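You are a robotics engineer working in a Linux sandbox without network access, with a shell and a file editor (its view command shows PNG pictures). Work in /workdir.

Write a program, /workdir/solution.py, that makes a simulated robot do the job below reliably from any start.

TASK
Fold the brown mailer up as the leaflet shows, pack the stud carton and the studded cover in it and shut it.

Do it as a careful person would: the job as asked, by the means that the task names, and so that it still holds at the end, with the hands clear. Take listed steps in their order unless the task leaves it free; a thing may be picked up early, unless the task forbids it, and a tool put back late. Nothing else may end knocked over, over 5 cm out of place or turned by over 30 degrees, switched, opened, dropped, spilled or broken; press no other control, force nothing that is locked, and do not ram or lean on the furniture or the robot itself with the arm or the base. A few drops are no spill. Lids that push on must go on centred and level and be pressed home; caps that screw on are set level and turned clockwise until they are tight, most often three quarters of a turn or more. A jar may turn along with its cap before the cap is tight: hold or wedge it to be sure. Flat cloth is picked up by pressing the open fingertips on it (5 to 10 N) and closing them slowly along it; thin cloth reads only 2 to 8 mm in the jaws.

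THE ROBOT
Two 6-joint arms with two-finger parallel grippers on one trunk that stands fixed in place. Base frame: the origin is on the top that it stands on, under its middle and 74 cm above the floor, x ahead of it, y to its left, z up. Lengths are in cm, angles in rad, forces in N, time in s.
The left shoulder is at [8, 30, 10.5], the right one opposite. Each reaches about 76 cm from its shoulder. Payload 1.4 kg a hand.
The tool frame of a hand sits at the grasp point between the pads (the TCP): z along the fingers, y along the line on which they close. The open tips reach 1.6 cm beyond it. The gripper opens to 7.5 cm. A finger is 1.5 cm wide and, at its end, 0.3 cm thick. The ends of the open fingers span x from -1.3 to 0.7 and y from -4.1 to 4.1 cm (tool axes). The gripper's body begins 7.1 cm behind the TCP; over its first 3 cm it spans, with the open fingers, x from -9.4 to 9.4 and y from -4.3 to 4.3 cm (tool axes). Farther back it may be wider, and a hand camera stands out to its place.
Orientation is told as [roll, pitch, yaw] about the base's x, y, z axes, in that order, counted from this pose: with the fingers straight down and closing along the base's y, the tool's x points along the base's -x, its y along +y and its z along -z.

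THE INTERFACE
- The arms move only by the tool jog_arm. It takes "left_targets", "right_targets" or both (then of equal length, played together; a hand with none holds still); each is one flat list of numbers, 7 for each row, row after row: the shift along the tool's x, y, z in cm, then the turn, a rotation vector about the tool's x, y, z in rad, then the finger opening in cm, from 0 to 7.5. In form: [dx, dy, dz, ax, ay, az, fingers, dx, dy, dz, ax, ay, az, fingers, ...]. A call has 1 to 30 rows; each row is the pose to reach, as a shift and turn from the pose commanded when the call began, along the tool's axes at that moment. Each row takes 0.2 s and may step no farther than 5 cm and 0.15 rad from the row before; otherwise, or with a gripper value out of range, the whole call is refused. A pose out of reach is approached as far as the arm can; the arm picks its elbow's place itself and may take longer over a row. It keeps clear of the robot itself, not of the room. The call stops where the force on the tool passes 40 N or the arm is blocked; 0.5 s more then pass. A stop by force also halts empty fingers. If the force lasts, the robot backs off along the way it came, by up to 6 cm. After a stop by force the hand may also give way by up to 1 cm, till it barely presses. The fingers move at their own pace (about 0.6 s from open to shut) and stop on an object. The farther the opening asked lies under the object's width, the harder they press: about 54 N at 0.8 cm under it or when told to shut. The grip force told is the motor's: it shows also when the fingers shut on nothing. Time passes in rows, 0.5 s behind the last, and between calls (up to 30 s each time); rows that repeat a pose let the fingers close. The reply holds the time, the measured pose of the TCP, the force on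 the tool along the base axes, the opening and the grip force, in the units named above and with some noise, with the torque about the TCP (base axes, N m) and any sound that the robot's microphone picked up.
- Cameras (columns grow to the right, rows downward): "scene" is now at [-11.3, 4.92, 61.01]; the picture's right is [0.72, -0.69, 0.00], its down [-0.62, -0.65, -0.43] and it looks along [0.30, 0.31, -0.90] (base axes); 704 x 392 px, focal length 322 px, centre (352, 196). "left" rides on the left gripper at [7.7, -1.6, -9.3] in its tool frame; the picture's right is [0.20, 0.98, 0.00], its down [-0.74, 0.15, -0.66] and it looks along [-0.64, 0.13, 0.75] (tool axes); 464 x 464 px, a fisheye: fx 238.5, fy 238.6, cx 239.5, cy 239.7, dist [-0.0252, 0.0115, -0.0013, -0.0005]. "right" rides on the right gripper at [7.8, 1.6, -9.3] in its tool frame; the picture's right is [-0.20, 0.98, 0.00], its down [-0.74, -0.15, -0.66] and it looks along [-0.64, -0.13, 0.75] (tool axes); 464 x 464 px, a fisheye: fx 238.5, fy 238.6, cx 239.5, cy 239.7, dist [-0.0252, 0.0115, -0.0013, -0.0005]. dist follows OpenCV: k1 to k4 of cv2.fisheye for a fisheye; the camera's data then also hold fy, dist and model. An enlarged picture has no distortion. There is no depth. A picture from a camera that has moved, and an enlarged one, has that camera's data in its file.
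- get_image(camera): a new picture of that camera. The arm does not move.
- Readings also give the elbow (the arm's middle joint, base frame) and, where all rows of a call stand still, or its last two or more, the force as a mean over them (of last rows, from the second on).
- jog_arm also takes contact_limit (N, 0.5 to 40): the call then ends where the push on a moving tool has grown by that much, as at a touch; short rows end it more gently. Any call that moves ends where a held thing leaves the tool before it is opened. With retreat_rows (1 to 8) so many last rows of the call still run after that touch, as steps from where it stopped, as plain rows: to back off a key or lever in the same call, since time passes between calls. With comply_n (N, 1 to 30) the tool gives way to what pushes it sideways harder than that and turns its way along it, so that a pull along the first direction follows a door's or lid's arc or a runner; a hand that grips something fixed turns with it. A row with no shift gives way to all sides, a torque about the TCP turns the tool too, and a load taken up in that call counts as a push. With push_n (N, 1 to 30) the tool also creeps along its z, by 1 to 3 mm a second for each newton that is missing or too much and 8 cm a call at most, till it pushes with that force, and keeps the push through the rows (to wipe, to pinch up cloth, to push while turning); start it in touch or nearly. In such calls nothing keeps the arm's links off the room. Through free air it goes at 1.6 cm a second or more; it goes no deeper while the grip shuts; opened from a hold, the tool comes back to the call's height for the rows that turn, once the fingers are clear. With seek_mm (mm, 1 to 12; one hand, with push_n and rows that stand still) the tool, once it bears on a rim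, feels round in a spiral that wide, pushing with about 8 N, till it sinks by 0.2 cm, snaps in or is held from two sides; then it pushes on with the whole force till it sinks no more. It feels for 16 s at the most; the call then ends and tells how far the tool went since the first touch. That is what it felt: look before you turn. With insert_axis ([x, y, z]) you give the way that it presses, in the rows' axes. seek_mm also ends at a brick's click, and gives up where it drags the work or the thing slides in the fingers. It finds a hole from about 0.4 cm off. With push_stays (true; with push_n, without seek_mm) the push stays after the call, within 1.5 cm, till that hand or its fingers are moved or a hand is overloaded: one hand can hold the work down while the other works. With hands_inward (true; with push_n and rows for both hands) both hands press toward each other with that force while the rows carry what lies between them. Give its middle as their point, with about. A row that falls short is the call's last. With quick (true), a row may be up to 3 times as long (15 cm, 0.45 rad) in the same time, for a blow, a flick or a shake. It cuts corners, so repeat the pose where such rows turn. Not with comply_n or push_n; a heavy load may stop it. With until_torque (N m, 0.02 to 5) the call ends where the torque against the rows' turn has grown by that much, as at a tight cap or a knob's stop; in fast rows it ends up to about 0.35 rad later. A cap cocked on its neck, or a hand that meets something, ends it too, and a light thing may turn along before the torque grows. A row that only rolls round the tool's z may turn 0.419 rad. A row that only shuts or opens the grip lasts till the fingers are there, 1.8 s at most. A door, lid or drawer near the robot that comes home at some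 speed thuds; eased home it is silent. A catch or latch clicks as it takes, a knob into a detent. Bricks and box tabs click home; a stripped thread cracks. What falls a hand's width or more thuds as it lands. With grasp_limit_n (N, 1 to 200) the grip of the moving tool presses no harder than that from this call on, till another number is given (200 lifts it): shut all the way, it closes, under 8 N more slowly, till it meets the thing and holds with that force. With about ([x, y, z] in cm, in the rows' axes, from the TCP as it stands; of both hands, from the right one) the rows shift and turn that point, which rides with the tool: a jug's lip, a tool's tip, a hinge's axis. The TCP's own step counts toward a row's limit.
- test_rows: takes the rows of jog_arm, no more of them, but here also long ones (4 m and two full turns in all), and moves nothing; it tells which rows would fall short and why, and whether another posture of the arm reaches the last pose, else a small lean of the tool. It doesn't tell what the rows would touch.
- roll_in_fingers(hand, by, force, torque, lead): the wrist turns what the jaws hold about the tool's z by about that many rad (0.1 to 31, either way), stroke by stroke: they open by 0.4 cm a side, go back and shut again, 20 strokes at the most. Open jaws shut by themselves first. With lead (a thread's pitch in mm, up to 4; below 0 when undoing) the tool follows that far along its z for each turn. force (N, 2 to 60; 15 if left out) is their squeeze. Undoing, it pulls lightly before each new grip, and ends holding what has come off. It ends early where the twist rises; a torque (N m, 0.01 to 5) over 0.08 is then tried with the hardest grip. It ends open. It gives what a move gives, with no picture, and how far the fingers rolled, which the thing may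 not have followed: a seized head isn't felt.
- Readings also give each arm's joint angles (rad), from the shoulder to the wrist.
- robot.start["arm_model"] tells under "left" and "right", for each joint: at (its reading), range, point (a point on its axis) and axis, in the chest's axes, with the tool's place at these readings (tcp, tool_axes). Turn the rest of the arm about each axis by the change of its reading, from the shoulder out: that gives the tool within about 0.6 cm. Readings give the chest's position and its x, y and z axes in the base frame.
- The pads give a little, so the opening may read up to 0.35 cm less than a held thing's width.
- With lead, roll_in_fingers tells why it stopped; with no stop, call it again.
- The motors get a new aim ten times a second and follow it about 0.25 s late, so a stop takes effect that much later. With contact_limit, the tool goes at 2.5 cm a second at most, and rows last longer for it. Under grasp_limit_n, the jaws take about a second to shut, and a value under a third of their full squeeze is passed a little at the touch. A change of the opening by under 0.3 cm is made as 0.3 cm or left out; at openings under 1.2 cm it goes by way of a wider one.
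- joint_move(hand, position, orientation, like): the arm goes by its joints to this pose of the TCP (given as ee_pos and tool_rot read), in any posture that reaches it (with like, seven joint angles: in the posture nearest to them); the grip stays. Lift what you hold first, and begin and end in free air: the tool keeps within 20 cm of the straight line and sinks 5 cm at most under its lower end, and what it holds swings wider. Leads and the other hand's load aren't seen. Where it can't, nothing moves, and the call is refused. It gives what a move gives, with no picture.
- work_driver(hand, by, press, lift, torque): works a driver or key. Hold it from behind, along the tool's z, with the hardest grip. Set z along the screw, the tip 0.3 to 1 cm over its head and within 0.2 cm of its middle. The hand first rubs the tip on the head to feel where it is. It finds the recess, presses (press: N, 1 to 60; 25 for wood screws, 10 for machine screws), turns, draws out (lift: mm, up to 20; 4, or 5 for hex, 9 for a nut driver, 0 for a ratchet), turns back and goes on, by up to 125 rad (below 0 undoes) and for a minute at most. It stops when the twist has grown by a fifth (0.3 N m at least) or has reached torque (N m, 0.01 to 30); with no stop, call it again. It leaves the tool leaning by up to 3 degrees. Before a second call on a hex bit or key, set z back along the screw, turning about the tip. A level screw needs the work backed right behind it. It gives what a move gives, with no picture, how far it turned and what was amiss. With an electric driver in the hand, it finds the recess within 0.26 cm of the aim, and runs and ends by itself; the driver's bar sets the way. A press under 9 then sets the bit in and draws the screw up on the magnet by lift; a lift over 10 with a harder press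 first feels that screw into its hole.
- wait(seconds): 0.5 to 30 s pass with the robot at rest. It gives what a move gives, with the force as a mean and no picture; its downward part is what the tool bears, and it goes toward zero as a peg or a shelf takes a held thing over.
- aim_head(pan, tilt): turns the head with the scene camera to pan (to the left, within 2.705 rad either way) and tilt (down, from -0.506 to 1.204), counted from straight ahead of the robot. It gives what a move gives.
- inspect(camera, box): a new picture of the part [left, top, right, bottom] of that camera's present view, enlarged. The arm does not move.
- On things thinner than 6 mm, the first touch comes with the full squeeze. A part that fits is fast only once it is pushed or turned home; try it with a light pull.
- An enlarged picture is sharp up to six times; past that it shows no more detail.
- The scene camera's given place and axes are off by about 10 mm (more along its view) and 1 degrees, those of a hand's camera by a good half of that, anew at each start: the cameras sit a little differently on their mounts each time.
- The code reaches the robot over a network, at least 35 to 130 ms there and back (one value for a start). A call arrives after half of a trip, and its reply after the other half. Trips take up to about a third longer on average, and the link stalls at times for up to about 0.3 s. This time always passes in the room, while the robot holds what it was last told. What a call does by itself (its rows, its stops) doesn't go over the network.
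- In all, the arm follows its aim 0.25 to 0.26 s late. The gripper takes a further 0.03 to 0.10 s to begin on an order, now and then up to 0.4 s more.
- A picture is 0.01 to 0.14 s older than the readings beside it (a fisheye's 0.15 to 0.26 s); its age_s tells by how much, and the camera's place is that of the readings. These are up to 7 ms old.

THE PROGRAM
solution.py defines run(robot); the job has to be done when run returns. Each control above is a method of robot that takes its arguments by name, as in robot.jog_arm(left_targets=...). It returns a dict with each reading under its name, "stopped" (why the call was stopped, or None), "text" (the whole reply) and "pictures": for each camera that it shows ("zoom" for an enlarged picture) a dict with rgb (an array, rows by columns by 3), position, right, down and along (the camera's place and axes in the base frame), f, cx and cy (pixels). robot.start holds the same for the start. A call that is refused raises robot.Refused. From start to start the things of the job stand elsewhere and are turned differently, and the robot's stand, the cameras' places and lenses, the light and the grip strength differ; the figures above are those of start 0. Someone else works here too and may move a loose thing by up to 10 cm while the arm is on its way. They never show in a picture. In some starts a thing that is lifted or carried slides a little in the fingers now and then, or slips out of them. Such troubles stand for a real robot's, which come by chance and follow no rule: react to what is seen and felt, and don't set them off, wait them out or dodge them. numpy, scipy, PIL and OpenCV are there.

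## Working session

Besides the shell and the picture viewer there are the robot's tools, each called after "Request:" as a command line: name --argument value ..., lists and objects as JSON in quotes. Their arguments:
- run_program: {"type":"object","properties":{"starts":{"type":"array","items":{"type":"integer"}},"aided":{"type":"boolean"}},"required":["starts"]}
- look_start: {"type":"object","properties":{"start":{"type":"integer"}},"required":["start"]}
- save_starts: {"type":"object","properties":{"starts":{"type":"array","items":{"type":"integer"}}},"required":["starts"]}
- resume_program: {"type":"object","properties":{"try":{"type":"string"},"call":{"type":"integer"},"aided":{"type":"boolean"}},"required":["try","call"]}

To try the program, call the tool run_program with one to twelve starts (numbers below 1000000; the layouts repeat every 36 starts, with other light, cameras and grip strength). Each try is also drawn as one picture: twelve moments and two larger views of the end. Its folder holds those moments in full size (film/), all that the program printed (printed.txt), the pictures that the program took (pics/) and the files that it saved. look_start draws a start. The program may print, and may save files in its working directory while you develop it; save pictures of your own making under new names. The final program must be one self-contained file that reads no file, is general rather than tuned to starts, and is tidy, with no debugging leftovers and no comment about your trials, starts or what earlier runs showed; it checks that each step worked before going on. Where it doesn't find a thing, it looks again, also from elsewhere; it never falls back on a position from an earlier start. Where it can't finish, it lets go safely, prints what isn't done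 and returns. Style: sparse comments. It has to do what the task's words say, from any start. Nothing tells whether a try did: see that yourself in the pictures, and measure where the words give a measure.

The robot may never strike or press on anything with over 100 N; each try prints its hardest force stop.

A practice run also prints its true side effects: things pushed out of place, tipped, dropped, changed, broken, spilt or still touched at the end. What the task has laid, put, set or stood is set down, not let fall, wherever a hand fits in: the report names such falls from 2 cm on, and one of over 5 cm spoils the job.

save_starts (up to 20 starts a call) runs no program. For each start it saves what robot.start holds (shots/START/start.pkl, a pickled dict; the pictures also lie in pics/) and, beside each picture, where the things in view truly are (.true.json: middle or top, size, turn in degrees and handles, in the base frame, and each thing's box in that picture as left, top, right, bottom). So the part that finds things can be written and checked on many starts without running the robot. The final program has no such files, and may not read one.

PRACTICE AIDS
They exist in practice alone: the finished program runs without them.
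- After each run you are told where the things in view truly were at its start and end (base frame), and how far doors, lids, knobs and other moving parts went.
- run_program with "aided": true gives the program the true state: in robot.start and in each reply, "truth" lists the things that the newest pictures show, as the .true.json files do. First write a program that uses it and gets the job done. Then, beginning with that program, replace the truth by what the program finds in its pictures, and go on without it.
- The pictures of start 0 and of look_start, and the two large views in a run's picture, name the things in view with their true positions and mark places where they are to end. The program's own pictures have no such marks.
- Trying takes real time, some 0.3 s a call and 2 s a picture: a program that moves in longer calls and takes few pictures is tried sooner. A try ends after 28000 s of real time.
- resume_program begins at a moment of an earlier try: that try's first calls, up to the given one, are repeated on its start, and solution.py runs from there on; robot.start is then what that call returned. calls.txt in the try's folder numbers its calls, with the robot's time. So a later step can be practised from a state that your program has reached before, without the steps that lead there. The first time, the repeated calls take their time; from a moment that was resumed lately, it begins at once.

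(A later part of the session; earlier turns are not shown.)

```bash
cd /workdir && grep -v MOVED runs/098_start134/log.txt | sed -n '/rolling the right/,$p' | grep -v '^ *\(self\|~\|File\|return\|raise\)' | sed 's/l[FB]E=[-0-9]* //g; s/lOW=[-0-9]* //; s/lWT=[-0-9]* //' | cut -c1-200 | head -40
```

```text
[359] MARK begin rolling the right side wall t=696 box [27.   7.8 10. ]  FW=88 BW=70 rFE=85 rBE=74 rOW=48 rWT=4
[361] LOOK 0.011 err [ 0.64 -0.78 -0.97] moved [ 0.14 -0.08  0.03] FW=90/88 BW=70/70 0.4s
[366] up tip [-0.64 12.33  4.06] F[2.8, -5.8, 1.4] op 5.93 box [26.4  8.5 11. ]  FW=88 BW=70 rFE=90 rBE=94 rOW=90 rWT=29 rIW=10
[367] caged tip [ 0.01 11.03  5.31] F[-3.2, -7.5, 2.0] op 5.64 box [26.4  8.5 11. ]  FW=88 BW=70 rFE=90 rBE=99 rOW=90 rWT=52 rIW=16
[370] LOOK 0.014 err [ 0.5  -0.76 -1.46] moved [-0.24  1.12  1.51] FW=90/88 BW=70/70 rOW=93/90 rWT=50/52 rIW=20/13 0.4s
[373] ear tip [ 3.1  10.54  3.17] F[2.7, -0.4, 0.2] op 0.21 box [26.4  9.2 11. ]  FW=88 BW=70 rFE=90 rBE=90 rOW=90 rWT=51 rIW=10
[374] backed tip [0.05 9.69 4.45] F[-1.2, -2.6, 1.6] op 4.67 box [26.4  9.3 11. ]  FW=88 BW=70 rFE=89 rBE=89 rOW=88 rWT=97 rIW=22
   [376] TIGHT arms 0.2 trunk 6.8 own 9.4
[377] low tip [-0.04  9.8   3.26] F[0.1, -1.4, 1.5] op 3.63 box [26.4  9.4 11. ]  FW=88 BW=70 rFE=89 rBE=90 rOW=89 rWT=98 rIW=47
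[379] squeezed tip [0.05 9.51 2.84] F[0.9, 4.8, 4.8] op 0.86 box [26.4  9.4 11. ]  FW=88 BW=88 rFE=90 rBE=90 rOW=90 rWT=74 rIW=106
   [382] TXT ['heard: click, click']
[382] light 0.80 11.4 tip [-0.61  9.98  3.9 ] F[-1.0, 0.9, -0.3] op 0.93 box [26.8  8.5 12. ] tilt 2 FW=88 BW=88 rFE=90 rBE=90 rOW=90 rWT=80 rIW=100
[383] slid 2 tip [-0.19  9.65  2.39] F[-4.9, -2.6, 13.9] op 0.93 box [26.8  8.9 13. ]  FW=88 BW=88 rFE=90 rBE=90 rOW=90 rWT=80 rIW=100
[391] LOOK 0.031 err [ 0.54 -0.35 -1.03] moved [1.14 0.11 2.42] FW=90/88 BW=88/89 rOW=66/90 rWT=54/81 rIW=45/99 1.6s
[391] MARK begin rolling the right side wall t=767 box [27.5  8.5 13. ] tilt 1 FW=88 BW=89 rFE=90 rBE=90 rOW=90 rWT=81 rIW=99
[394] LOOK 0.067 err [ 0.41  0.01 -2.5 ] moved [-0.13  0.26 -1.47] FW=90/88 BW=89/89 0.4s
[396] LOOK 0.046 err [ 0.35  0.58 -4.1 ] moved [-0.06  0.57 -1.6 ] FW=90/88 BW=89/89 0.4s
[397] held tip [-6.22  6.63  3.21] F[2.0, 0.0, 2.1] op 0.25 box [27.7  8.4 12. ]  FW=89 BW=89 rFE=90 rBE=90 rOW=90 rWT=81 rIW=98
[399] LOOK 0.056 err [ 0.43  0.49 -3.97] moved [ 0.53  0.89 -1.97] FW=90/89 BW=89/89 0.3s
[404] up tip [-0.72 11.65  4.39] F[0.8, -1.9, 2.0] op 6.03 box [27.1  7.4 10. ]  FW=89 BW=89 rFE=90 rBE=90 rOW=90 rWT=81 rIW=98
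[405] caged tip [-0.55 11.53  4.41] F[-1.2, -4.6, -1.4] op 5.74 box [27.1  7.4 10. ]  FW=89 BW=89 rFE=90 rBE=90 rOW=90 rWT=82 rIW=98
[406] backed tip [-0.59 11.41  3.68] F[-0.2, -4.2, -0.8] op 4.74 box [27.1  7.4 10. ]  FW=89 BW=89 rFE=90 rBE=90 rOW=90 rWT=82 rIW=97
   [407] TIGHT arms -0.2 trunk 6.8 own 4.8
[408] low tip [-0.71 11.46  2.55] F[-0.2, -2.3, 0.7] op 3.55 box [27.1  7.4 10. ]  FW=89 BW=89 rFE=90 rBE=90 rOW=90 rWT=82 rIW=97
   [409] TIGHT arms -0.0 trunk 6.9 own 4.8
[410] squeezed tip [-0.74 11.36  1.6 ] F[-0.4, 0.4, 0.8] op 0.88 box [27.   7.4 10. ]  FW=89 BW=89 rFE=90 rBE=90 rOW=90 rWT=83 rIW=97
[412] light 0.80 11.7 tip [-0.75 10.92  3.72] F[0.2, -0.3, -0.5] op 0.97 box [27.   7.4 10. ]  FW=90 BW=89 rFE=90 rBE=90 rOW=90 rWT=84 rIW=97
[413] slid 0 tip [-0.57 10.84  2.99] F[-5.9, -4.9, 20.5] op 0.93 box [27.   7.4 10. ]  FW=90 BW=89 rFE=90 rBE=90 rOW=90 rWT=84 rIW=97
[416] light 0.83 30.3 tip [-0.67 11.    3.74] F[0.1, -2.6, -0.2] op 0.94 box [27.1  7.4 10. ]  FW=90 BW=89 rFE=90 rBE=90 rOW=90 rWT=84 rIW=97
[417] slid 0 tip [-0.7  10.9   3.19] F[-7.1, -7.4, 22.6] op 0.92 box [27.1  7.4 10. ]  FW=90 BW=89 rFE=90 rBE=90 rOW=90 rWT=84 rIW=97
[420] light 0.93 7.2 tip [-0.72 10.97  3.81] F[0.0, -0.3, -0.1] op 1.0 box [27.2  7.4 10. ]  FW=89 BW=89 rFE=90 rBE=90 rOW=90 rWT=84 rIW=96
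[421] slid 0 tip [-0.33 10.76  1.52] F[-1.5, -2.3, 9.1] op 1.0 box [27.2  7.4 10. ]  FW=89 BW=89 rFE=90 rBE=90 rOW=90 rWT=84 rIW=96
   [424] STOP stopped in row 4 (right hand): the held thing left the tool; the commanded pose is now the measured one
[425] light 0.91 56.3 tip [-0.89 11.16  3.64] F[-0.2, -5.6, -2.5] op 0.9 box [26.9  7.   9. ] tilt 1 FW=90 BW=89 rFE=90 rBE=90 rOW=90 rWT=84 rIW=96
[426] slid 0 tip [-0.86 10.93  2.97] F[-5.1, -6.1, 22.7] op 0.88 box [26.9  7.3  9. ]  FW=90 BW=89 rFE=90 rBE=90 rOW=90 rWT=84 rIW=96
[429] light 1.01 2.8 tip [-0.86 10.93  3.51] F[0.5, -1.2, 0.1] op 1.05 box [27.   7.5 10. ]  FW=90 BW=89 rFE=90 rBE=90 rOW=90 rWT=85 rIW=95
[430] slid 0 tip [-0.79 10.67  0.91] F[-0.8, -1.1, 8.9] op 1.04 box [27.   7.5 10. ]  FW=90 BW=89 rFE=90 rBE=90 rOW=90 rWT=88 rIW=93
[433] light 0.95 6.9 tip [-0.99 11.1   3.45] F[0.2, -0.7, -0.4] op 0.98 box [26.8  7.1  9. ] tilt 1 FW=90 BW=89 rFE=90 rBE=90 rOW=90 rWT=87 rIW=93
[434] slid 0 tip [-0.56 10.67  1.34] F[-0.4, -2.3, 8.7] op 0.98 box [26.9  7.4  9. ]  FW=90 BW=89 rFE=90 rBE=90 rOW=90 rWT=87 rIW=93
   [437] STOP stopped in row 4 (right hand): the held thing left the tool; the commanded pose is now the measured one
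```

```bash
cd /workdir && grep -v MOVED runs/098_start116/log.txt | sed -n '/folding the tuck flap/,$p' | grep -v '^ *\(self\|~\|File\|return\|raise\)' | sed 's/[lr]\([FB]E\|OW\|WT\|IW\)=[-0-9]* *//g; s/FW=[0-9/]* BW=[0-9/]* //' | cut -c1-190 | head -70
```

```text
[485] MARK begin folding the tuck flap t=1010 box [ 27.6  -7.3 -10. ]  
[487] LOOK 0.006 err [ 0.21  0.21 -0.01] moved [-0.07  0.12  0.09] LID=0/0 0.3s
[488] held tip [-1.95 10.57  4.05] F[-2.0, -0.4, 1.9] op 0.86 box [ 27.6  -7.2 -10. ]  
[490] LOOK 0.009 err [0.35 0.38 1.52] moved [ 0.05 -0.42  0.52] LID=-1/0 0.4s
[492] clasped tip [ 6.27  6.71 21.65] F[-0.8, -0.3, 0.5] op 0.2 box [27.8  5.4 -6. ] tilt 1 LID=-2 FLAP=3
[497] turned tip [ 2.87  6.75 16.91] F[-1.3, 4.1, 2.6] op 0.2 box [28.1  5.6 -5. ] tilt 1 LID=2 FLAP=107
[501] LOOK 0.006 err [0.33 0.22 0.95] moved [0.19 0.24 0.43] LID=-0/2 FLAP=63/62 1.0s
[501] MARK begin creasing the tuck flap t=1061 box [27.9  5.6 -6. ] tilt 1 LID=2 FLAP=62
[503] LOOK 0.006 err [0.3  0.27 1.1 ] moved [ 0.   -0.03  0.1 ] LID=0/2 FLAP=63/62 0.5s
[506] clasped tip [ 2.75  6.99 18.52] F[-0.3, -4.5, 0.4] op 0.0 box [28.9  7.1 -2. ] tilt 1 LID=-3 rWG=-5 FLAP=62
[506] FAILED Traceback (most recent call last):
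    step(subject)
sol.Lost: the card is not in the jaws

[512] LOOK 0.015 err [ 0.27  0.1  -0.26] moved [0.87 1.02 2.64] LID=0/-1 FLAP=63/62 1.1s
[512] MARK begin creasing the tuck flap t=1123 box [28.6  6.9 -3. ]  FLAP=62
[514] LOOK 0.005 err [0.24 0.21 0.13] moved [-0.03  0.12  0.39] LID=0/-1 FLAP=63/62 0.3s
[515] held tip [-2.01 10.47  3.7 ] F[-0.7, -1.3, 1.7] op 0.86 box [28.6  6.9 -3. ]  FLAP=62
[517] LOOK 0.006 err [0.24 0.21 0.97] moved [0.14 0.41 0.97] LID=0/-1 FLAP=63/62 0.4s
[520] clasped tip [ 3.52  7.05 18.9 ] F[-1.5, -6.3, 0.7] op 0.2 box [29.1  7.4  0. ]  rWG=-13 FLAP=77
[525] turned tip [ 4.09  6.81 15.49] F[1.2, -4.1, 0.3] op 0.23 box [29.2  7.   0. ] tilt 2 LID=6 rWG=-4 FLAP=138
[528] LOOK 0.007 err [0.2  0.21 0.66] moved [0.55 0.3  1.7 ] LID=0/0 FLAP=82/82 0.7s
[528] MARK begin folding the right wing t=1196 box [28.5  6.5 -4. ]  FLAP=82
[530] LOOK 0.007 err [0.24 0.26 0.35] moved [0.04 0.06 0.35] LID=-0/0 FLAP=82/82 0.3s
[532] poked tip [ 2.48  9.03 11.25] F[-2.8, -4.3, -0.5] op 6.08 box [27.5  5.9 -7. ]  LID=2 rWG=116 FLAP=82
[537] pinched 0.2 tip [ 6.12  4.01 12.48] F[-2.1, -3.2, -0.1] op 2.73 box [27.6  5.9 -7. ]  LID=-2 rWG=155 FLAP=81
[540] LOOK 0.006 err [0.29 0.27 0.35] moved [-0.25  0.01 -0.99] LID=-1/-1 FLAP=82/80 rWG=90/92 0.9s
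[540] MARK begin folding the left wing t=1229 box [27.5  5.8 -7. ]  rWG=92 FLAP=80
[543] LOOK 0.015 err [0.3  0.13 0.08] moved [ 0.01 -0.13 -0.27] LID=-0/-1 FLAP=82/80 0.3s
[545] LOOK 0.020 err [ 0.25 -0.02 -0.09] moved [-0.05 -0.15 -0.17] LID=-0/-1 FLAP=82/80 0.4s
[546] held tip [-2.05 10.68  3.97] F[-0.6, -1.1, 0.9] op 0.86 box [27.5  5.8 -7. ]  rWG=92 FLAP=80
[548] LOOK 0.007 err [ 0.27  0.   -0.3 ] moved [-0.03  0.4   0.7 ] LID=0/-1 FLAP=82/80 0.4s
[550] poked tip [ 2.42  8.97 11.37] F[-3.6, 4.0, -1.1] op 6.04 box [27.8 -6.2  7. ] tilt 1 lWG=96 rWG=92 FLAP=80
[555] pinched 0.6 tip [ 6.09  4.17 12.37] F[-2.0, 3.2, 0.5] op 2.57 box [28.  -6.4  6. ] tilt 1 lWG=153 rWG=92 FLAP=80
[558] LOOK 0.005 err [ 0.28 -0.02 -0.25] moved [ 0.32 -0.73 -0.96] LID=0/-1 FLAP=82/80 lWG=92/90 1.3s
[558] MARK begin tucking the lid in t=1285 box [28.  -6.3  6. ]  lWG=90 rWG=92 FLAP=80
[560] LOOK 0.006 err [ 0.28 -0.   -0.41] moved [ 0.08 -0.   -0.41] LID=0/-1 FLAP=83/80 0.4s
[563] LOOK 0.018 err [0.2  0.13 0.08] moved [-0.08  0.14  0.48] LID=1/-1 FLAP=83/80 0.4s
[566] LOOK 0.012 err [0.22 0.08 0.02] moved [ 0.02 -0.05 -0.05] LID=0/-1 0.4s
[571] seated tip [ 5.2  -0.69 14.14] F[0.6, -1.1, 4.5] op 3.86 box [24.3 -4.5 19. ]  LID=6 lWG=90 rWG=92 FLAP=123
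[579] down tip [-1.3  -0.46  8.87] F[-0.1, -2.1, 3.3] op 3.98 box [24.4 -4.4 19. ]  LID=69 lWG=90 rWG=92 FLAP=122
[584] pressed tip [-1.63 -0.72  6.05] F[3.1, -1.9, 4.7] op 6.55 box [24.4 -4.5 19. ]  LID=91 lWG=90 rWG=92 FLAP=89
[588] LOOK 0.020 err [0.23 0.15 0.01] moved [ 0.13  0.02 -0.07] LID=68/91 FLAP=89/89 0.8s
[588] MARK begin tucking the lid in t=1345 box [24.4 -4.5 19. ]  LID=91 lWG=90 rWG=92 FLAP=89
[589] LOOK 0.019 err [ 0.24  0.16 -0.32] moved [ 0.01  0.   -0.33] LID=69/91 FLAP=89/89 0.3s
[592] LOOK 0.004 err [0.23 0.35 0.5 ] moved [-0.02  0.19  0.82] BW=95/91 LID=69/91 0.3s
[597] seated tip [-2.65 -0.66  8.06] F[-1.9, -0.2, 4.4] op 3.71 box [25.7 -4.6 16. ]  LID=82 lWG=90 rWG=92 FLAP=96
[599] down tip [-1.59 -0.36  8.59] F[0.3, -4.3, 1.9] op 4.02 box [25.6 -4.6 15. ]  LID=75 lWG=90 rWG=92 FLAP=101
[604] pressed tip [-1.87 -0.72  6.  ] F[1.9, -0.6, 3.4] op 6.59 box [25.5 -4.7 15. ]  LID=91 lWG=90 rWG=92 FLAP=89
[608] LOOK 0.015 err [0.23 0.11 0.05] moved [ 1.09 -0.25 -3.63] LID=86/91 FLAP=93/89 0.8s
[608] MARK begin pressing the lid home t=1390 box [25.5 -4.7 15. ]  LID=91 lWG=90 rWG=92 FLAP=89
[610] LOOK 0.015 err [0.2  0.12 0.27] moved [-0.04  0.01  0.23] FLAP=93/89 0.3s
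[612] home tip [-3.85  0.13  5.72] F[1.2, -1.7, 8.1] op 0.0 box [25.5 -4.7 15. ]  LID=91 lWG=90 rWG=92 FLAP=89
[615] LOOK 0.015 err [ 0.22  0.11 -0.17] moved [-0.01  0.   -0.22] LID=91/91 0.6s
[615] MARK done t=1411 box [25.5 -4.7 15. ]  LID=91 lWG=90 rWG=92 FLAP=89
```

```bash
cd /workdir && grep -v MOVED runs/098_start110/log.txt | sed -n '/laying the mailer square/,/measuring/p' | grep -v '^ *\(self\|~\|File\|return\|raise\)'| cut -c1-150 | head -34
```

```text
[115] MARK begin laying the mailer square t=199 box [  25.8  -18.5 -149. ]  
[118]     [  25.87  -15.32 -149.12] [  25.5  -17.3 -149. ] [ 0.2   1.39 -0.46] 7.1
[119]     [  25.77  -11.87 -149.12] [  25.2  -13.9 -148. ] [ 0.57  2.03 -0.46] 7.2
[120]     [  25.67   -8.41 -149.12] [  25.2  -11.1 -147. ] [ 0.8   2.28 -0.46] 4.7
[121]     [  25.57   -4.96 -149.12] [  25.2   -8.5 -146. ] [ 0.88  2.27 -0.46] 4.9
[122]     [  25.47   -1.5  -149.12] [  25.3   -5.9 -146. ] [ 0.77  2.25 -0.46] 4.0
[123]     [  25.47   -1.5  -149.12] [  25.3   -5.9 -146. ] [ 0.65  2.2  -0.46] 6.3
[128] LOOK 0.027 err [ 0.27 -0.2   0.29] moved [-0.03 -0.28  3.41]  0.2s
[132]     [  25.55   -5.28 -130.75] [  25.2   -5.8 -141. ] [-1.6   0.41 -0.55] [ 1.71  0.8  -0.47] 7.1 4.6
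[133]     [  25.54   -4.46 -115.79] [  25.5   -4.8 -123. ] [-2.05  0.81 -0.55] [ 1.59  0.71 -0.47] 7.3 3.0
[134]     [  25.52   -3.64 -100.83] [  25.2   -4.  -112. ] [-2.18  0.9  -0.55] [ 1.39  0.72 -0.47] 6.8 3.0
[135]     [ 25.51  -2.82 -85.87] [  24.7   -3.  -102. ] [-1.86  0.2  -0.55] [ 1.22  0.68 -0.47] 5.9 2.0
[136]     [ 25.49  -2.   -70.91] [ 24.4  -2.3 -93. ] [-1.28 -1.3  -0.55] [ 0.91  0.79 -0.47] 6.3 1.4
[137]     [ 25.49  -2.   -70.91] [ 24.4  -2.6 -92. ] [-0.62 -2.28 -0.55] [ 0.56  0.79 -0.47] 5.7 5.5
[141] LOOK 0.044 err [ 0.35 -0.24 -0.54] moved [-0.76  0.18 -2.94]  0.2s
[145]     [ 24.92  -2.76 -78.26] [ 24.9  -2.6 -86. ] [-1.27  0.96 -0.48] [ 0.7  -0.92 -0.43] 4.9 4.9
[146]     [ 25.09  -2.69 -63.97] [ 25.4  -3.1 -69. ] [-1.74  1.26 -0.48] [ 0.94 -0.92 -0.43] 5.2 5.5
[147]     [ 25.27  -2.61 -49.69] [ 25.9  -3.2 -57. ] [-2.02  1.45 -0.48] [ 1.21 -0.63 -0.43] 5.5 5.1
   [148] STOP stopped in row 3 (left hand): the force on the tool passed its limit at 40 N (the readings are from after the stop); the commanded pose 
[148] FAILED  play
sol.Failed: a move ended early (stopped in row 3 (left hand): the force on the tool passed its limit at 40 N (the readings are from after the stop); t

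[153] LOOK 0.026 err [ 0.42 -0.22 -0.24] moved [ 2.57 -1.28 44.3 ]  0.3s
[153] MARK begin laying the mailer square t=268 box [ 26.9  -3.9 -48. ]  
[157]     [ 26.77  -3.63 -34.23] [ 26.7  -4.  -43. ] [-1.76  0.63 -0.58] [ 1.57  0.57 -0.43] 7.2 4.7
[158]     [ 26.22  -3.14 -20.21] [ 26.5  -3.4 -26. ] [-2.64  1.06 -0.58] [ 1.61  0.84 -0.43] 8.5 5.1
[159]     [25.67 -2.66 -6.19] [ 25.9  -2.8 -12. ] [-2.85  1.39 -0.58] [ 1.37  0.66 -0.43] 8.3 4.1
[160]     [25.13 -2.17  7.82] [25.  -2.1 -2. ] [-2.9   1.36 -0.58] [ 1.34  0.67 -0.43] 10.9 2.8
[161]     [25.13 -2.17  7.82] [24.9 -2.1 -2. ] [-2.89  1.32 -0.58] [ 1.32  0.65 -0.43] 11.0 2.8
[165] LOOK 0.029 err [ 0.44 -0.18  0.11] moved [-0.33  0.38  4.3 ]  0.3s
[166] LOOK 0.029 err [ 0.47 -0.16  0.1 ] moved [ 0.03  0.02 -0.01]  0.2s
[166] MARK begin measuring the arms t=292 box [24.9 -2.1 -2. ]  
```

```bash
cd /workdir && cat src/10_core.py
```

```text
"""Folds the roll-end mailer, packs the carton and the cover in it and shuts it."""
import re
import traceback
from contextlib import suppress
from functools import partial

import cv2
import numpy as np
from scipy.optimize import least_squares
from scipy.spatial.distance import cdist
from scipy.spatial.transform import Rotation

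UP = np.array([0.0, 0.0, 1.0])
DOWN = np.diag([-1.0, 1.0, -1.0])
TIP = np.array([0.15, 0.0, 1.6])  # fingertips in the tool frame; all poses below are of this point
JOINTS = [0, 1, 3, 4, 5, 6]
FRICTION_LAG = np.radians([0.25, 0.45, 0.6, 0.3, 0.45, 0.4])
OPEN = 7.5
MAST_BALLS = np.vstack([(0, 0, 2, 5.3), (0, 0, 7, 3.8), np.linspace((0, 0, 10, 2.5), (-10, 0, 55, 2.5), 16)])
FOOT_BALLS = np.array([(0, 0, 0, 4.0), (-3, 0, 0, 3.5), *((6, y, 1, 4) for y in (-37, -30, -23, 23, 30, 37))])
TOUCH = 0.4  # cm a row while meeting something hard
FINGER_BALLS = [(-0.25, 0.15, -0.5, 0.5), (-0.8, 0.3, -1.7, 0.9), (-0.5, 0.6, -3.5, 1.0), (-2.5, 0.6, -3.5, 1.0),
                (-4.3, 0.8, -5.2, 1.2), (-0.9, 1.0, -5.2, 1.4), (-1, 1.6, -7.2, 1.8), (-4, 1.6, -7.2, 1.7),
                (-7, 1.4, -7.5, 1.5), (-9.3, 1.4, -7.8, 1.4)]
HAND_BALLS = np.array([*((x, y, -9.5, 1.7) for x in (-1, -4.6, -8.3) for y in (-2.9, 0, 2.9)), (-8.5, 0, -11.5, 1.8),
                       (-4.6, 0, -12, 3.1), (-4.6, 0, -15, 3.1), (0, -0.6, -13.8, 1), (2.5, -0.9, -13.5, 1),
                       (5, -1.3, -13.1, 1), (8.2, -1.7, -12.4, 2.1)])


class Failed(Exception):
    pass


class Lost(Failed):
    """What the hand should hold is not in it."""


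def turn(vector):
    return Rotation.from_rotvec(vector).as_matrix()


def turn_of(matrix):
    return Rotation.from_matrix(matrix).as_rotvec()


def rx(deg):
    return turn([np.radians(deg), 0, 0])


def ry(deg):
    return turn([0, np.radians(deg), 0])


def rz(deg):
    return turn([0, 0, np.radians(deg)])


def sin(deg):
    return np.sin(np.radians(deg))


def cos(deg):
    return np.cos(np.radians(deg))


def bearing(v):
    return np.degrees(np.arctan2(v[1], v[0]))


def wrap(deg, period=360):
    return (deg + period / 2) % period - period / 2


def norm(v):
    return np.linalg.norm(v, axis=-1)


def unit(v):
    v = np.asarray(v, float)
    return v / (norm(v)[..., None] + 1e-12)


def vec(*values):
    return np.array(values, float)


def between(key, table):
    """Interpolates a table of rows of numbers."""
    return [np.interp(key, list(table), column) for column in zip(*table.values())]


def apart_from(balls, others):
    """The least gap between two sets of spheres, given as rows of x, y, z and radius."""
    return (cdist(balls[:, :3], others[:, :3]) - others[:, 3] - balls[:, 3:]).min()


def foot_gaps(points):
    """How far each point lies from the arms' feet."""
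    return norm(np.maximum(np.abs(np.c_[points[:, 0] - 6, np.abs(points[:, 1]) - 30, points[:, 2]]) - (3.7, 10, 5.3), 0))


def body_gap(balls):
    """How far an arm stays from the head's mast, and its hand from its upper arm and both arms' feet."""
    hand, upper_arm = balls[:36], balls[36:43]
    return min(apart_from(balls, MAST_BALLS), apart_from(hand, upper_arm) - 0.5, (foot_gaps(hand) - hand[:, 3]).min() - 1.2)


class Arm:
    """Kinematics of one arm. `fit` holds joint offsets, base error and camera mount error."""

    PRIOR = np.r_[0.01, 0.01, 0.015, [0.035] * 3, 0.7, 0.7, 0.3, [0.012] * 3, [0.5] * 3, [0.008] * 3]

    def __init__(self, name, start):
        model, chest = start["arm_model"][name], np.array(start["chest position"])
        self.name = name
        self.side = 1 if name == "left" else -1
        self.zero = np.array(model["at"])[JOINTS]
        self.limits = np.array(model["range"])[JOINTS].T + [[0.02], [-0.02]]
        self.easy = np.clip(self.limits, [-1.3, -0.6, 0.8, -1.3, 0.5, -2], [1.3, 1.3, 2.8, 1.5, 2.6, 2])
        self.points = np.array(model["point"])[JOINTS] + chest
        self.axes = unit(np.array(model["axis"])[JOINTS])
        self.R0 = turn(turn_of(np.array(model["tool_axes"]).T))
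        self.p0 = np.array(model["tcp"]) + chest + self.R0 @ TIP
        self.base = self.points[0] * [1, 1, 0]
        self.fit = np.zeros(18)
        self.opening = OPEN
        self.sync(start)

    def angles(self, reply):
        return np.array(reply[self.name + "_joint angles"])[JOINTS]

    def reading(self, reply):
        R = Rotation.from_euler("xyz", reply[self.name + "_tool_rot"]).as_matrix() @ DOWN
        return np.array(reply[self.name + "_ee_pos"]) + R @ TIP, R

    def sync(self, reply):
        self.q = self.angles(reply)
        self.lead = np.zeros(6)
        self.commanded = self.reading(reply)

    def settle(self, reply):
        """Takes up the drift that stopped calls leave between the commands and the arm, at rest in free air."""
        self.q = self.q + 0.8 * (self.angles(reply) - self.q)
        self.commanded = self.chain(self.q + self.lead)[:2]

    def chain(self, q):
        R, t, points, axes = np.eye(3), np.zeros(3), [], []
        for point, axis, step in zip(self.points, self.axes, turn(self.axes * (q - self.zero)[:, None])):
            points.append(R @ point + t)
            axes.append(R @ axis)
            R = R @ step
            t = points[-1] - R @ point
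        return R @ self.p0 + t, R @ self.R0, np.array(points), np.array(axes)

    def pose(self, q=None):
        p, R, _, _ = self.chain((self.q if q is None else q) + self.fit[:6])
        lean = turn(self.fit[9:12])
        return lean @ (p - self.base) + self.base + self.fit[6:9], lean @ R

    def balls(self, q=None, opening=None):
        """The arm's shape as spheres: rows of x, y, z and radius."""
        p, R, (_, shoulder, elbow, wrist, _, roll), axes = self.chain((self.q if q is None else q) + self.fit[:6])
        knee = elbow + 0.06 * (wrist - elbow) + 0.22 * np.cross(wrist - elbow, axes[2])
        hub = roll + 3.7 * self.side * axes[5]
        half = (self.opening if opening is None else opening) / 2
        fingers = [(x, side * (y + half), z, r) for x, y, z, r in FINGER_BALLS for side in (1, -1)]
        hand = np.vstack([fingers, HAND_BALLS * [1, self.side, 1, 1]])
        hand[:, :3] = p + hand[:, :3] @ R.T
        links = [(shoulder, elbow, 3.8, 7), (elbow - 1.5 * axes[2], knee - axes[2], 4.2, 2),
                 (elbow + 1.5 * axes[2], knee + axes[2], 4.2, 2), (knee, wrist, 3.9, 8), (wrist, hub, 3.9, 3),
                 (hub, hub + 8 * self.side * axes[4], 3.7, 4)]
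        balls = np.vstack([hand] + [np.linspace([*a, r], [*b, r], count) for a, b, r, count in links])
        return balls + [*self.fit[6:9], 0]

    def solve(self, p, R, q=None):
        """Joint readings at which the fingertips truly have this pose, and the miss in cm."""
        lean = turn(self.fit[9:12]).T
        p, R = lean @ (p - self.base - self.fit[6:9]) + self.base, lean @ R
        if q is None:
            q = vec(-self.side * np.radians(bearing(p - self.base)), 0.4, 1.5, 1.0, 1.57, 0)
        for _ in range(40):
            at, At, points, axes = self.chain(q + self.fit[:6])
            miss = np.r_[p - at, 20 * turn_of(R @ At.T)]
            if norm(miss) < 0.01:
                break
            J = np.vstack([np.cross(axes, at - points).T, 20 * axes.T])
            step = J.T @ np.linalg.solve(J @ J.T + np.eye(6), miss)
            q = np.clip(q + step * min(1, 0.5 / np.abs(step).max()), *self.limits)
        return q, norm(miss)

    def line(self, q, goal, count):
        """Joint rows along the straight line from q to the goal pose."""
        p, R = self.pose(q)
        swing, rows = turn_of(R.T @ goal[1]), []
        for f in np.arange(1, count + 1) / count:
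            q, miss = self.solve(p + f * (goal[0] - p), R @ turn(f * swing), q)
            if miss > 1.5:
                raise Failed(f"the {self.name} arm cannot reach {np.round(goal[0], 1)}")
            rows.append(q)
        return rows

    def targets(self, rows):
        """jog_arm numbers for these rows; each joint is led by what friction makes it lag."""
        p0, R0 = self.commanded
        numbers = []
        for q, opening in rows:
            self.lead = np.clip(self.lead + 2 * (q - self.q), -FRICTION_LAG, FRICTION_LAG)
            self.q, self.opening = q, float(np.clip(opening, 0, OPEN))
            self.commanded = p, R = self.chain(q + self.lead)[:2]
            numbers += [*(R0.T @ (p - R @ TIP - p0) + TIP), *turn_of(R0.T @ R), self.opening]
        return [round(float(x), 5) for x in numbers]


class Rig:
    """Both arms and the cameras, in one calibrated frame."""

    HEAD_PRIOR = np.r_[1.5, 0.7, 0.7, [0.015] * 3]

    def __init__(self, robot):
        self.robot = robot
        self.last = robot.start
        self.left, self.right = self.arms = Arm("left", robot.start), Arm("right", robot.start)
        self.head_fit = np.zeros(6)
        self.gaze = self.overview = None
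        self.clicks = 0

    def call(self, control, **arguments):
        reply = getattr(self.robot, control)(**arguments)
        self.last = {**self.last, **reply, "pictures": None}
        self.clicks += str(reply.get("heard")).count("click")
        return reply

    def other(self, arm):
        return self.right if arm is self.left else self.left

    def where(self, arm):
        return arm.pose(arm.angles(self.last))

    def gap(self, arm):
        return self.last[arm.name + "_opening"]

    def play(self, rows, hold=0, loaded=False, **options):
        """Plays {arm: [(joints, opening), ...]}. It goes on after card that shifts in the jaws or a slight shortfall."""
        total, shortfalls = max(len(r) for r in rows.values()) + hold, 0
        rows = {arm: r + r[-1:] * (total - len(r)) for arm, r in rows.items()}
        while any(rows.values()):
            targets = {arm.name + "_targets": arm.targets(r[:30]) for arm, r in rows.items()}
            reply = self.call("jog_arm", **targets, **options)
            slip = re.search(r"row (\d+).*left the tool", reply["stopped"] or "")
            short = re.search(r"out of reach.*\(row (\d+):.*short by ([\d.]+) cm and ([\d.]+) rad", reply["text"])
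            if not (reply["stopped"] or "out of reach" in reply["text"]):
                rows = {arm: r[30:] for arm, r in rows.items()}
                continue
            for arm in rows:
                arm.sync(self.last)
            if slip and loaded:
                raise Lost("it slipped out")
            shortfalls += not slip
            if not (slip or short and float(short[2]) < 1.2 and float(short[3]) < 0.15 and shortfalls < 12):
                raise Failed(f"a move ended early ({reply['stopped'] or 'out of reach'})")
            rows = {arm: r[int(slip[1]) - 1 if slip else int(short[1]):] for arm, r in rows.items()}
            for arm, r in rows.items():
                r[:1] = [(x, opening) for q, opening in r[:1] for x in self.joint_rows(arm, arm.q, q)]

    def go(self, ways, step=1.5, hold=0, **options):
        """Moves {arm: [(place, axes, opening[, step]), ...]} on straight lines, the arms in step."""
        rows = {arm: [(arm.q, arm.opening)] for arm in ways}
        for i in range(max(len(way) for way in ways.values())):
            goals = {arm: way[min(i, len(way) - 1)] for arm, way in ways.items()}
            count = 1
            for arm, goal in goals.items():
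                p, R = arm.pose(rows[arm][-1][0])
                pace = (*goal, step)[3]
                count = max(count, norm(goal[0] - p) / pace, abs(goal[2] - rows[arm][-1][1]) / (2 * pace),
                            norm(turn_of(R.T @ goal[1])) / min(0.1, 0.1 * pace))
            count = int(np.ceil(count - 0.01))
            for arm, goal in goals.items():
                q, opening = rows[arm][-1]
                rows[arm] += zip(arm.line(q, goal, count), np.linspace(opening, goal[2], count + 1)[1:])
        self.play({arm: r[1:] for arm, r in rows.items()}, hold, **options)

    def trace(self, arm, way, most, lead=0.0, **options):
        """Follows poses against a spring, leading each by what the soft arm fell short. Returns the last shortfall."""
        for p, *rest in way:
            self.go({arm: [(p + lead, *rest)]}, **options)
            short = p - self.where(arm)[0]
            lead = np.clip(lead + 0.8 * short, -most, most)
        return short

    def room(self, balls, others):
        """How far an arm stays from other spheres, the robot's body, the table and the leaflet."""
        ground = np.minimum(balls[:, 2], balls[:, 0] + 4 + 0.3 * balls[:, 2]) - balls[:, 3]
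        return min(apart_from(balls, others), body_gap(balls), ground.min())

    def joint_rows(self, arm, a, b):
        poses = [arm.pose(q) for q in np.linspace(a, b, 7)]
        count = max(max(norm(p - P) / 3.5, norm(turn_of(r.T @ R)) / 0.11) for (p, r), (P, R) in zip(poses, poses[1:]))
        return list(np.linspace(a, b, int(6 * count) + 2)[1:])

    def route(self, arm, goal, opening):
        """Joint rows to the goal through free air, by way of other postures if need be."""
        others = np.vstack([self.other(arm).balls() + [0, 0, 0, 1], self.obstacles()])

        def room(q):
            return min(self.room(arm.balls(q, width), others) for width in {opening, arm.opening})

        ends = [(q, room(q) - 0.3) for q in (arm.q, goal)]

        def free(a, b):
            count = int(np.abs(b - a).max() / 0.05) + 2
            postures = np.linspace(a, b, count)[np.argsort(np.arange(count) * 0.618 % 1)[::-1]]
            return all(room(q) > min(2, *(r + 3 * np.abs(q - end).max() for end, r in ends)) for q in postures)

        way, random = [arm.q, goal], np.random.default_rng(0)
        for spread in np.linspace(0.1, 0.9, 1500):
            if all(free(a, b) for a, b in zip(way, way[1:])):
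                return [(q, opening) for a, b in zip(way, way[1:]) for q in self.joint_rows(arm, a, b)]
            shares = np.sort(random.uniform(0, 1, (1 + (spread > 0.25), 1)), 0)
            detour = random.normal(0, spread, 6) + random.normal(0, spread / 3, (len(shares), 6))
            way = [arm.q, *np.clip(arm.q + shares * (goal - arm.q) + detour, *arm.easy), goal]
        raise Failed(f"no free way was found for the {arm.name} arm")

    def swing(self, goals):
        """Moves {arm: (place, axes, opening)} through free air, one arm after the other."""
        for arm, (p, R, opening, *_) in goals.items():
            q, miss = arm.solve(p, R)
            if miss > 1.5:
                raise Failed(f"the {arm.name} arm cannot reach {np.round(p, 1)}")
            if np.abs(q - arm.q).max() > 0.04 or opening != arm.opening:
                self.play({arm: self.route(arm, q, opening)}, hold=1)
                arm.settle(self.last)

    def shifted(self, arm, by, opening=None):
        p, R = arm.pose()
        return p + by, R, arm.opening if opening is None else opening

    def raised(self, arm, z, opening=None):
        return self.shifted(arm, (z - arm.pose()[0][2]) * UP, opening)

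    def aim(self, point):
        """Turns the head to a point and returns its new view."""
        offset = point - vec(-10, 0, 61)
        tilt = np.arctan2(-offset[2], norm(offset[:2]))
        self.call("aim_head", pan=float(np.radians(bearing(offset))), tilt=float(min(tilt, 1.2)))
        self.gaze, self.overview = point, self.picture()
        return self.overview

    def picture(self, camera="scene", box=None):
        if box is None:
            data = self.call("get_image", camera=camera)["pictures"][camera]
        else:
            data = self.call("inspect", camera=camera, box=[int(b) for b in box])["pictures"]["zoom"]
        view = View(data, camera, self.last)
        view.p, view.R = self.camera_pose(view)
        return view

    def close_up(self, point, half):
        """An enlarged picture by the head camera of what lies within `half` cm of a point."""
        view = self.overview
        pixel, size = view.project(point), view.f[0] * half / ((point - view.p) @ view.R[:, 2])
        return self.picture(box=np.clip([pixel - size, pixel + size], 0, view.rgb.shape[1::-1]).ravel())

    def camera_pose(self, view):
        p, R = view.told
        if view.camera == "scene":
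            pan, tilt = np.degrees(view.reply["head pan, tilt"])
            head = rz(pan) @ ry(tilt)
            return p + head @ self.head_fit[:3], turn(head @ self.head_fit[3:]) @ R
        arm = getattr(self, view.camera)
        read_p, read_R = arm.reading(view.reply)
        true_p, true_R = arm.pose(arm.angles(view.reply))
        return (true_p + true_R @ (read_R.T @ (p - read_p) + arm.fit[12:15]),
                true_R @ turn(arm.fit[15:]) @ read_R.T @ R)
```

```bash
cd /workdir && cat src/15_box.py src/25_fit.py && sed -n 1,45p src/20_vision.py && cat dev/ed.py
```

```text
THICK = 0.3


def blank_panels():
    """Name: parent, a point and the direction of its crease, and its outline on the flat blank.

    X runs from the floor's middle toward the lid, Y to the left. Paired panels are named (kind, side).
    """
    def both(*points):
        return [*points, *((x, -y) for x, y in points[::-1])]

    ear = [(12.05, 10.5), (11.8, 13.74), (10.46, 16.24), (6.88, 16.24), (6.48, 15.85), (6.48, 10.5)]
    panels = {
        "floor": (None, (0, 0), (0, 1), both((-6.15, 10.83), (6.15, 10.83))),
        "front": ("floor", (-6.15, 0), (0, 1), both((-12.28, 10.5), (-6.15, 10.5))),
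        "back": ("floor", (6.15, 0), (0, -1), both((6.15, 10.5), (12.24, 10.5))),
        "lid": ("back", (12.24, 0), (0, -1), both((12.24, 9.7), (24.26, 9.7))),
        "flap": ("lid", (24.26, 0), (0, -1), both((24.26, 9.22), (27.5, 9.22), (28.6, 8.93), (29.4, 8.12), (29.7, 7)))}
    for side in (1, -1):
        for kind, parent, y, outline in [
                ("front ear", "front", 10.5, [(-x, y) for x, y in ear]),
                ("back ear", "back", 10.5, ear),
                ("outer", "floor", 10.83, [(-6.24, 10.83), (-6.24, 16.94), (6.24, 16.94), (6.24, 10.83)]),
                ("top", ("outer", side), 16.94, [(-5.9, 16.94), (-5.9, 17.6), (5.9, 17.6), (5.9, 16.94)]),
                ("inner", ("top", side), 17.6, [(-5.88, 17.6), (-5.67, 23.5), (5.67, 23.5), (5.88, 17.6)]),
                ("wing", "lid", 9.7, [(12.6, 9.7), (12.75, 10.67), (13.35, 11.8), (14.25, 12.7), (15.9, 13.85),
                                      (17.65, 14.85), (21.8, 14.85), (23.62, 9.7)])]:
            panels[kind, side] = parent, (0, side * y), (side, 0), [(x, side * y) for x, y in outline]
    return panels


PANELS = blank_panels()


def placed(points, place):
    """Points of a thing's own frame in the base frame; place is x, y and yaw in degrees."""
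    return np.asarray(points, float) @ rz(place[2]).T + vec(place[0], place[1], 0)


def lifted(points, z=0.0):
    return np.c_[points, np.full(len(points), z)]


def panel_frames(place, folds):
    """For each panel the turn and shift that carry it from the flat blank to where it is."""
    frames = {None: (rz(place[2]), vec(place[0], place[1], 0))}
    turns = turn([np.radians(folds.get(name, 0)) * vec(*axis, 0) for name, (_, _, axis, _) in PANELS.items()])
    for (name, (parent, point, _, _)), step in zip(PANELS.items(), turns):
        (R, t), point = frames[parent], vec(*point, THICK / 2)
        frames[name] = R @ step, t + R @ (point - step @ point)
    return frames


def panel_points(outline, spacing=1.4):
    """Points that cover a convex outline."""
    outline = np.array(outline)
    rim = np.vstack([np.linspace(a, b, int(norm(b - a) / spacing) + 1, endpoint=False)
                     for a, b in zip(outline, np.roll(outline, -1, 0))])
    return lifted(np.vstack([rim + share * (rim.mean(0) - rim) for share in (0, 0.35, 0.7)]), THICK / 2)


PANEL_POINTS = {name: panel_points(panel[3]) for name, panel in PANELS.items()}




def silhouette(view, place, folds):
    """The pixels that the box covers in a view."""
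    image, frames = np.zeros(view.light.shape, np.uint8), panel_frames(place, folds)
    for name, (*_, outline) in PANELS.items():
        R, t = frames[name]
        pixels = view.project(np.vstack([lifted(outline), lifted(outline, THICK)]) @ R.T + t) - 0.5
        cv2.fillConvexPoly(image, cv2.convexHull(np.int32(16 * pixels)), 1, shift=4)
    return np.float32(image)


def card_area(view):
    seen = np.uint8(cv2.blur(view.warmth, (3, 3)) > 0.28)
    return cv2.drawContours(seen, cv2.findContours(seen, cv2.RETR_EXTERNAL, cv2.CHAIN_APPROX_SIMPLE)[0], -1, 1, -1)


def fit_box(view, clear, place, folds, loose):
    """Fits the box's place and its loose creases {name: spread in degrees} to the card in the clear pixels.

    Returns the share of the box's area that stays unexplained, the place and the folds.
    """
    scale, firmness = np.r_[1, 1, 3, [4] * len(loose)], np.r_[0.02, 0.02, 0.02, 4 / vec(*loose.values())]

    def state(x):
        x = x * scale
        return place + x[:3], {**folds, **{name: folds.get(name, 0) + turned for name, turned in zip(loose, x[3:])}}

    def misses(x, blur):
        image = (silhouette(view, *state(x)) - seen) * clear
        return cv2.GaussianBlur(cv2.resize(image, None, fx=0.25, fy=0.25, interpolation=cv2.INTER_AREA), (0, 0), blur).ravel()

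    seen, x = card_area(view), np.zeros(len(scale))
    for blur in np.repeat([8, 4, 2, 1], 4):
        miss = misses(x, blur)
        J = np.array([misses(x + step, blur) - misses(x - step, blur) for step in 0.1 * blur * np.eye(len(x))]) / (0.2 * blur)
        x -= np.clip(np.linalg.solve(J @ J.T + np.diag(firmness ** 2 + 0.5), J @ miss + firmness ** 2 * x), -3, 3)
    return np.abs(misses(x, 1)).mean() / silhouette(view, *state(x)).mean(), *state(x)
class View:
    """A picture with its camera; the columns of R are right, down and along."""

    def __init__(self, data, camera, reply):
        self.camera, self.reply = camera, reply
        self.rgb = np.asarray(data["rgb"])
        self.told = np.array(data["position"]), turn(turn_of(np.c_[data["right"], data["down"], data["along"]]))
        self.p, self.R = self.told
        self.f = vec(data["f"], data.get("fy", data["f"]))
        self.centre = vec(data["cx"], data["cy"])
        self.dist = np.array(data["dist"]) if data.get("model") == "fisheye" else None
        colour = self.rgb.astype(np.float32) + 4
        self.light = colour.mean(2)
        warmth = np.log(colour[..., 0] / colour[..., 2])
        grey = (self.light > 70) & (self.light < 245) & (np.abs(warmth) < 0.25)
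        self.warmth = warmth - (np.median(warmth[grey]) if grey.sum() > 500 else 0)
        self.card = np.clip(self.warmth / 0.4, 0, 1) * np.clip((self.light - 40) / 60, 0, 1)

    def project(self, points, nudge=np.zeros(6)):
        local = (points - self.p - nudge[:3]) @ turn(nudge[3:]) @ self.R
        if self.dist is None:
            scale = 1 / np.maximum(local[..., 2], 1e-3)
        else:
            radius = norm(local[..., :2])
            angle = np.arctan2(radius, local[..., 2])
            scale = angle * np.polyval(np.r_[self.dist[::-1], 1], angle ** 2) / np.maximum(radius, 1e-9)
        return self.centre + self.f * local[..., :2] * scale[..., None]

    def sees(self, pixels, margin=1):
        return np.all((pixels > margin) & (pixels < np.array(self.rgb.shape[1::-1]) - margin), -1)

    def clear_of(self, balls):
        """The pixels that show neither these spheres nor what stands behind the robot."""
        columns, rows = np.meshgrid(*map(np.arange, self.rgb.shape[1::-1]))
        rays = np.dstack([(np.dstack([columns, rows]) - self.centre) / self.f, np.ones(rows.shape)]) @ self.R.T
        clear = np.float32(self.p[0] - rays[..., 0] * self.p[2] / rays[..., 2] > -6)
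        for ball, pixel in zip(balls, self.project(balls[:, :3])):
            offset = ball[:3] - self.p
            size = self.f[0] * (ball[3] + 0.7) * norm(offset) / max(offset @ self.R[:, 2], 10) ** 2
            cv2.circle(clear, np.int32(np.clip(pixel, -9999, 9999)), int(size), 0, -1)
        return clear


def sample(image, pixels):
    grid = np.clip(pixels - 0.5, -9, 9999).astype(np.float32)
import re,glob
def F(k): return glob.glob(f'/workdir/src/{k}*.py')[0] if k[0].isdigit() else '/workdir/'+k
def sub(k,a,b,n=1):
    f=F(k); s=open(f).read(); assert a in s,(f,a); open(f,'w').write(s.replace(a,b) if n==0 else s.replace(a,b,n))
def put(text,after=None):
    """replaces (or adds after another) each def in text"""
    ind=re.match(r' *',text.lstrip('\n'))[0]
    for part in re.split(rf'\n+(?={ind}def )','\n'+text.strip('\n'))[1:]:
        name=re.search(r'def (\w+)',part)[1]
        for nm in (name,after):
            hit=[(f,m) for f in sorted(glob.glob('/workdir/src/*.py')) for m in [re.search(rf'^{ind}def {nm}\(.*\n(\n*{ind} +.*\n)*',open(f).read(),re.M)] if m]
            if hit:
                f,m=hit[0]; s=m.string
                open(f,'w').write(s[:m.start()]+part+'\n'+s[m.end():] if nm==name else s[:m.end()]+'\n'*(1 if ind else 2)+part+'\n'+s[m.end():]); break
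        else: raise Exception(name)
        after=name
def drop(name,ind='    '):
    for f in glob.glob('/workdir/src/*.py'):
        s=open(f).read(); m=re.search(rf'\n+{ind}def {name}\(.*\n(\n*{ind} +.*\n)*',s)
        if m: open(f,'w').write(s[:m.start()]+'\n'+s[m.end():]); return
    raise Exception(name)
```

```bash
cd /workdir && python dev/st.py '098_*' "creasing the tuck" LID,rWG,FLAP,box "clasped" | cut -c1-200; python dev/st.py '098_*' "wing" LID,rWG,lWG "poked" | cut -c1-200; python dev/st.py '098_*' "tucking" LID,FLAP,FW "seated|down" | cut -c1-200; for f in runs/098_*/log.txt; do sed -n '/pressed tip/,/pressing/p' $f | grep LOOK | head -1 | sed 's/moved.*FW/FW/' | cut -c1-150; done
```

```text
== 110 503 FLAP=64 [27.8 6.4 -6.]
   clasped 3.0 7.1 19.2 op 0.2 rWG=-12 FLAP=77 [28.9 7.8 0.]
== 113 514 FLAP=64 [28.4 5.7 -6.]
   clasped 2.8 7.0 18.8 op 0.18 FLAP=77 [29.1 7.2 -3.]
== 116 501 LID=2 FLAP=62 [27.9 5.6 -6.] tilt 1
   clasped 2.8 7.0 18.5 op 0.0 LID=-3 rWG=-5 FLAP=62 [28.9 7.1 -2.] tilt 1
  ! the card is not in the jaws
== 116 512 FLAP=62 [28.6 6.9 -3.]
   clasped 3.5 7.0 18.9 op 0.2 rWG=-13 FLAP=77 [29.1 7.4 0.]
== 119 506 FLAP=64 [27.6 6.2 -6.]
   clasped 3.1 6.8 19.1 op 0.19 rWG=-13 FLAP=78 [28.9 7.8 0.]
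== 122 523 FLAP=64 [27.9 6.1 -6.]
   clasped 3.1 6.9 18.9 op 0.2 rWG=-11 FLAP=77 [29. 7.5 -1.]
== 128 516 FLAP=64 [28.5 5.7 -6.] tilt 1
   clasped 2.9 6.9 19.0 op 0.19 FLAP=78 [29.3 7.5 -2.]
== 131 490 FLAP=63 [27.9 5.6 -7.]
   clasped 3.0 6.9 19.0 op 0.19 rWG=-9 FLAP=76 [29.2 7.2 -2.]
== 137 523 LID=2 FLAP=63 [27.3 5.7 -7.]
   clasped 3.1 7.1 19.0 op 0.2 LID=2 FLAP=77 [28.9 7. -2.]
== 151 491 FLAP=64 [27.8 6. -6.]
   clasped 3.0 6.8 18.9 op 0.2 rWG=-10 FLAP=76 [28.9 7.4 -1.]
== 110 516 
   poked 2.4 9.0 11.5 op 6.09 LID=2 rWG=112
== 110 528 rWG=92
   poked 3.0 8.9 11.5 op 6.01 rWG=92 lWG=98
== 113 526 
   poked 2.3 8.9 11.4 op 6.04 LID=2 rWG=110
== 113 538 rWG=91
   poked 2.7 8.9 11.6 op 6.01 LID=2 rWG=91 lWG=107
== 116 528 
   poked 2.5 9.0 11.2 op 6.08 LID=2 rWG=116
== 116 540 rWG=92
   poked 2.4 9.0 11.4 op 6.04 rWG=92 lWG=96
== 119 518 
   poked 2.4 8.8 11.8 op 6.02 rWG=116
== 119 530 rWG=93
   poked 2.7 8.9 11.2 op 6.05 LID=2 rWG=93 lWG=102
== 122 535 
   poked 2.4 9.0 11.4 op 6.1 LID=2 rWG=112
== 122 547 rWG=90
   poked 2.5 8.9 11.5 op 6.03 rWG=90 lWG=99
== 128 529 
   poked 2.1 8.9 11.4 op 6.05 LID=2 rWG=116
== 128 541 rWG=92
   poked 2.7 9.0 11.4 op 5.94 rWG=92 lWG=98
== 131 503 
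   poked 2.2 8.8 11.4 op 6.02 LID=2 rWG=119
== 131 515 rWG=92
   poked 2.3 8.9 11.6 op 5.97 rWG=92 lWG=91
== 137 535 
   poked 2.3 8.9 11.1 op 6.01 LID=3 rWG=112
== 137 547 rWG=91
   poked 2.5 9.0 11.5 op 6.04 LID=2 rWG=91 lWG=98
== 151 504 
   poked 2.0 8.8 11.3 op 6.04 LID=2 rWG=117
== 151 516 rWG=92
   poked 2.4 8.9 11.8 op 6.07 LID=3 rWG=92 lWG=99
== 110 546 FLAP=83 FW=90
   seated 5.1 -0.8 14.2 op 3.58 LID=6 FLAP=128 FW=90
   down -1.7 -0.4 8.5 op 4.09 LID=72 FLAP=116 FW=90
== 113 556 FLAP=81 FW=90
   seated 4.9 -0.8 14.2 op 3.67 LID=7 FLAP=122 FW=90
   down -1.7 -0.5 8.7 op 4.08 LID=70 FLAP=115 FW=90
== 116 558 FLAP=80 FW=90
   seated 5.2 -0.7 14.1 op 3.86 LID=6 FLAP=123 FW=90
   down -1.3 -0.5 8.9 op 3.98 LID=69 FLAP=122 FW=90
== 116 588 LID=91 FLAP=89 FW=89
   seated -2.6 -0.7 8.1 op 3.71 LID=82 FLAP=96 FW=90
   down -1.6 -0.4 8.6 op 4.02 LID=75 FLAP=101 FW=90
== 119 548 FLAP=82 FW=90
   seated 5.0 -0.7 14.2 op 3.72 LID=7 FLAP=124 FW=90
   down -1.5 -0.4 8.8 op 4.08 LID=68 FLAP=116 FW=90
== 122 565 FLAP=82 FW=90
   seated 4.9 -0.7 14.2 op 3.83 LID=7 FLAP=122 FW=90
   down -1.6 -0.3 8.4 op 4.1 LID=72 FLAP=118 FW=90
== 128 559 FLAP=82 FW=90
   seated 4.9 -0.7 14.4 op 3.73 LID=7 FLAP=120 FW=90
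   down -1.6 -0.5 8.6 op 4.1 LID=71 FLAP=115 FW=90
== 131 533 FLAP=77 FW=90
   seated 4.9 -0.7 14.5 op 3.7 LID=6 FLAP=123 FW=90
   down -1.5 -0.6 8.8 op 4.1 LID=69 FLAP=119 FW=90
== 137 565 FLAP=80 FW=90
   seated 4.9 -0.7 14.3 op 3.74 LID=7 FLAP=122 FW=90
   down -1.6 -0.6 8.8 op 4.13 LID=70 FLAP=114 FW=90
== 151 534 FLAP=79 FW=90
   seated 4.8 -0.7 14.5 op 3.66 LID=7 FLAP=121 FW=90
   down -1.8 -0.6 8.4 op 4.06 LID=72 FLAP=114 FW=90
[576] LOOK 0.014 err [ 0.11 -0.37 -1.17] FW=90/89 BW=94/91 LID=86/91 FLAP=93/89 1.0s
[586] LOOK 0.022 err [-0.35 -0.25 -0.21] FW=90/89 BW=94/91 LID=86/91 FLAP=93/89 0.9s
[588] LOOK 0.020 err [0.23 0.15 0.01] FW=90/89 BW=95/91 LID=68/91 FLAP=89/89 0.8s
[578] LOOK 0.028 err [-0.06 -0.58 -0.57] FW=90/89 BW=94/91 LID=86/91 FLAP=93/89 1.3s
[595] LOOK 0.015 err [ 0.09 -0.15 -0.61] FW=90/89 BW=94/91 LID=86/91 FLAP=93/89 0.9s
[589] LOOK 0.020 err [-0.3  -0.15  0.26] FW=90/89 BW=94/91 LID=86/91 FLAP=93/89 0.7s
[563] LOOK 0.024 err [-0.1   0.22 -0.04] FW=90/89 BW=94/91 LID=86/91 FLAP=93/89 1.0s
[595] LOOK 0.018 err [ 0.26  0.06 -0.35] FW=90/89 BW=94/91 LID=86/91 FLAP=93/89 0.8s
[564] LOOK 0.021 err [ 0.32  0.14 -0.24] FW=90/89 BW=94/91 LID=86/91 FLAP=93/89 1.1s
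```

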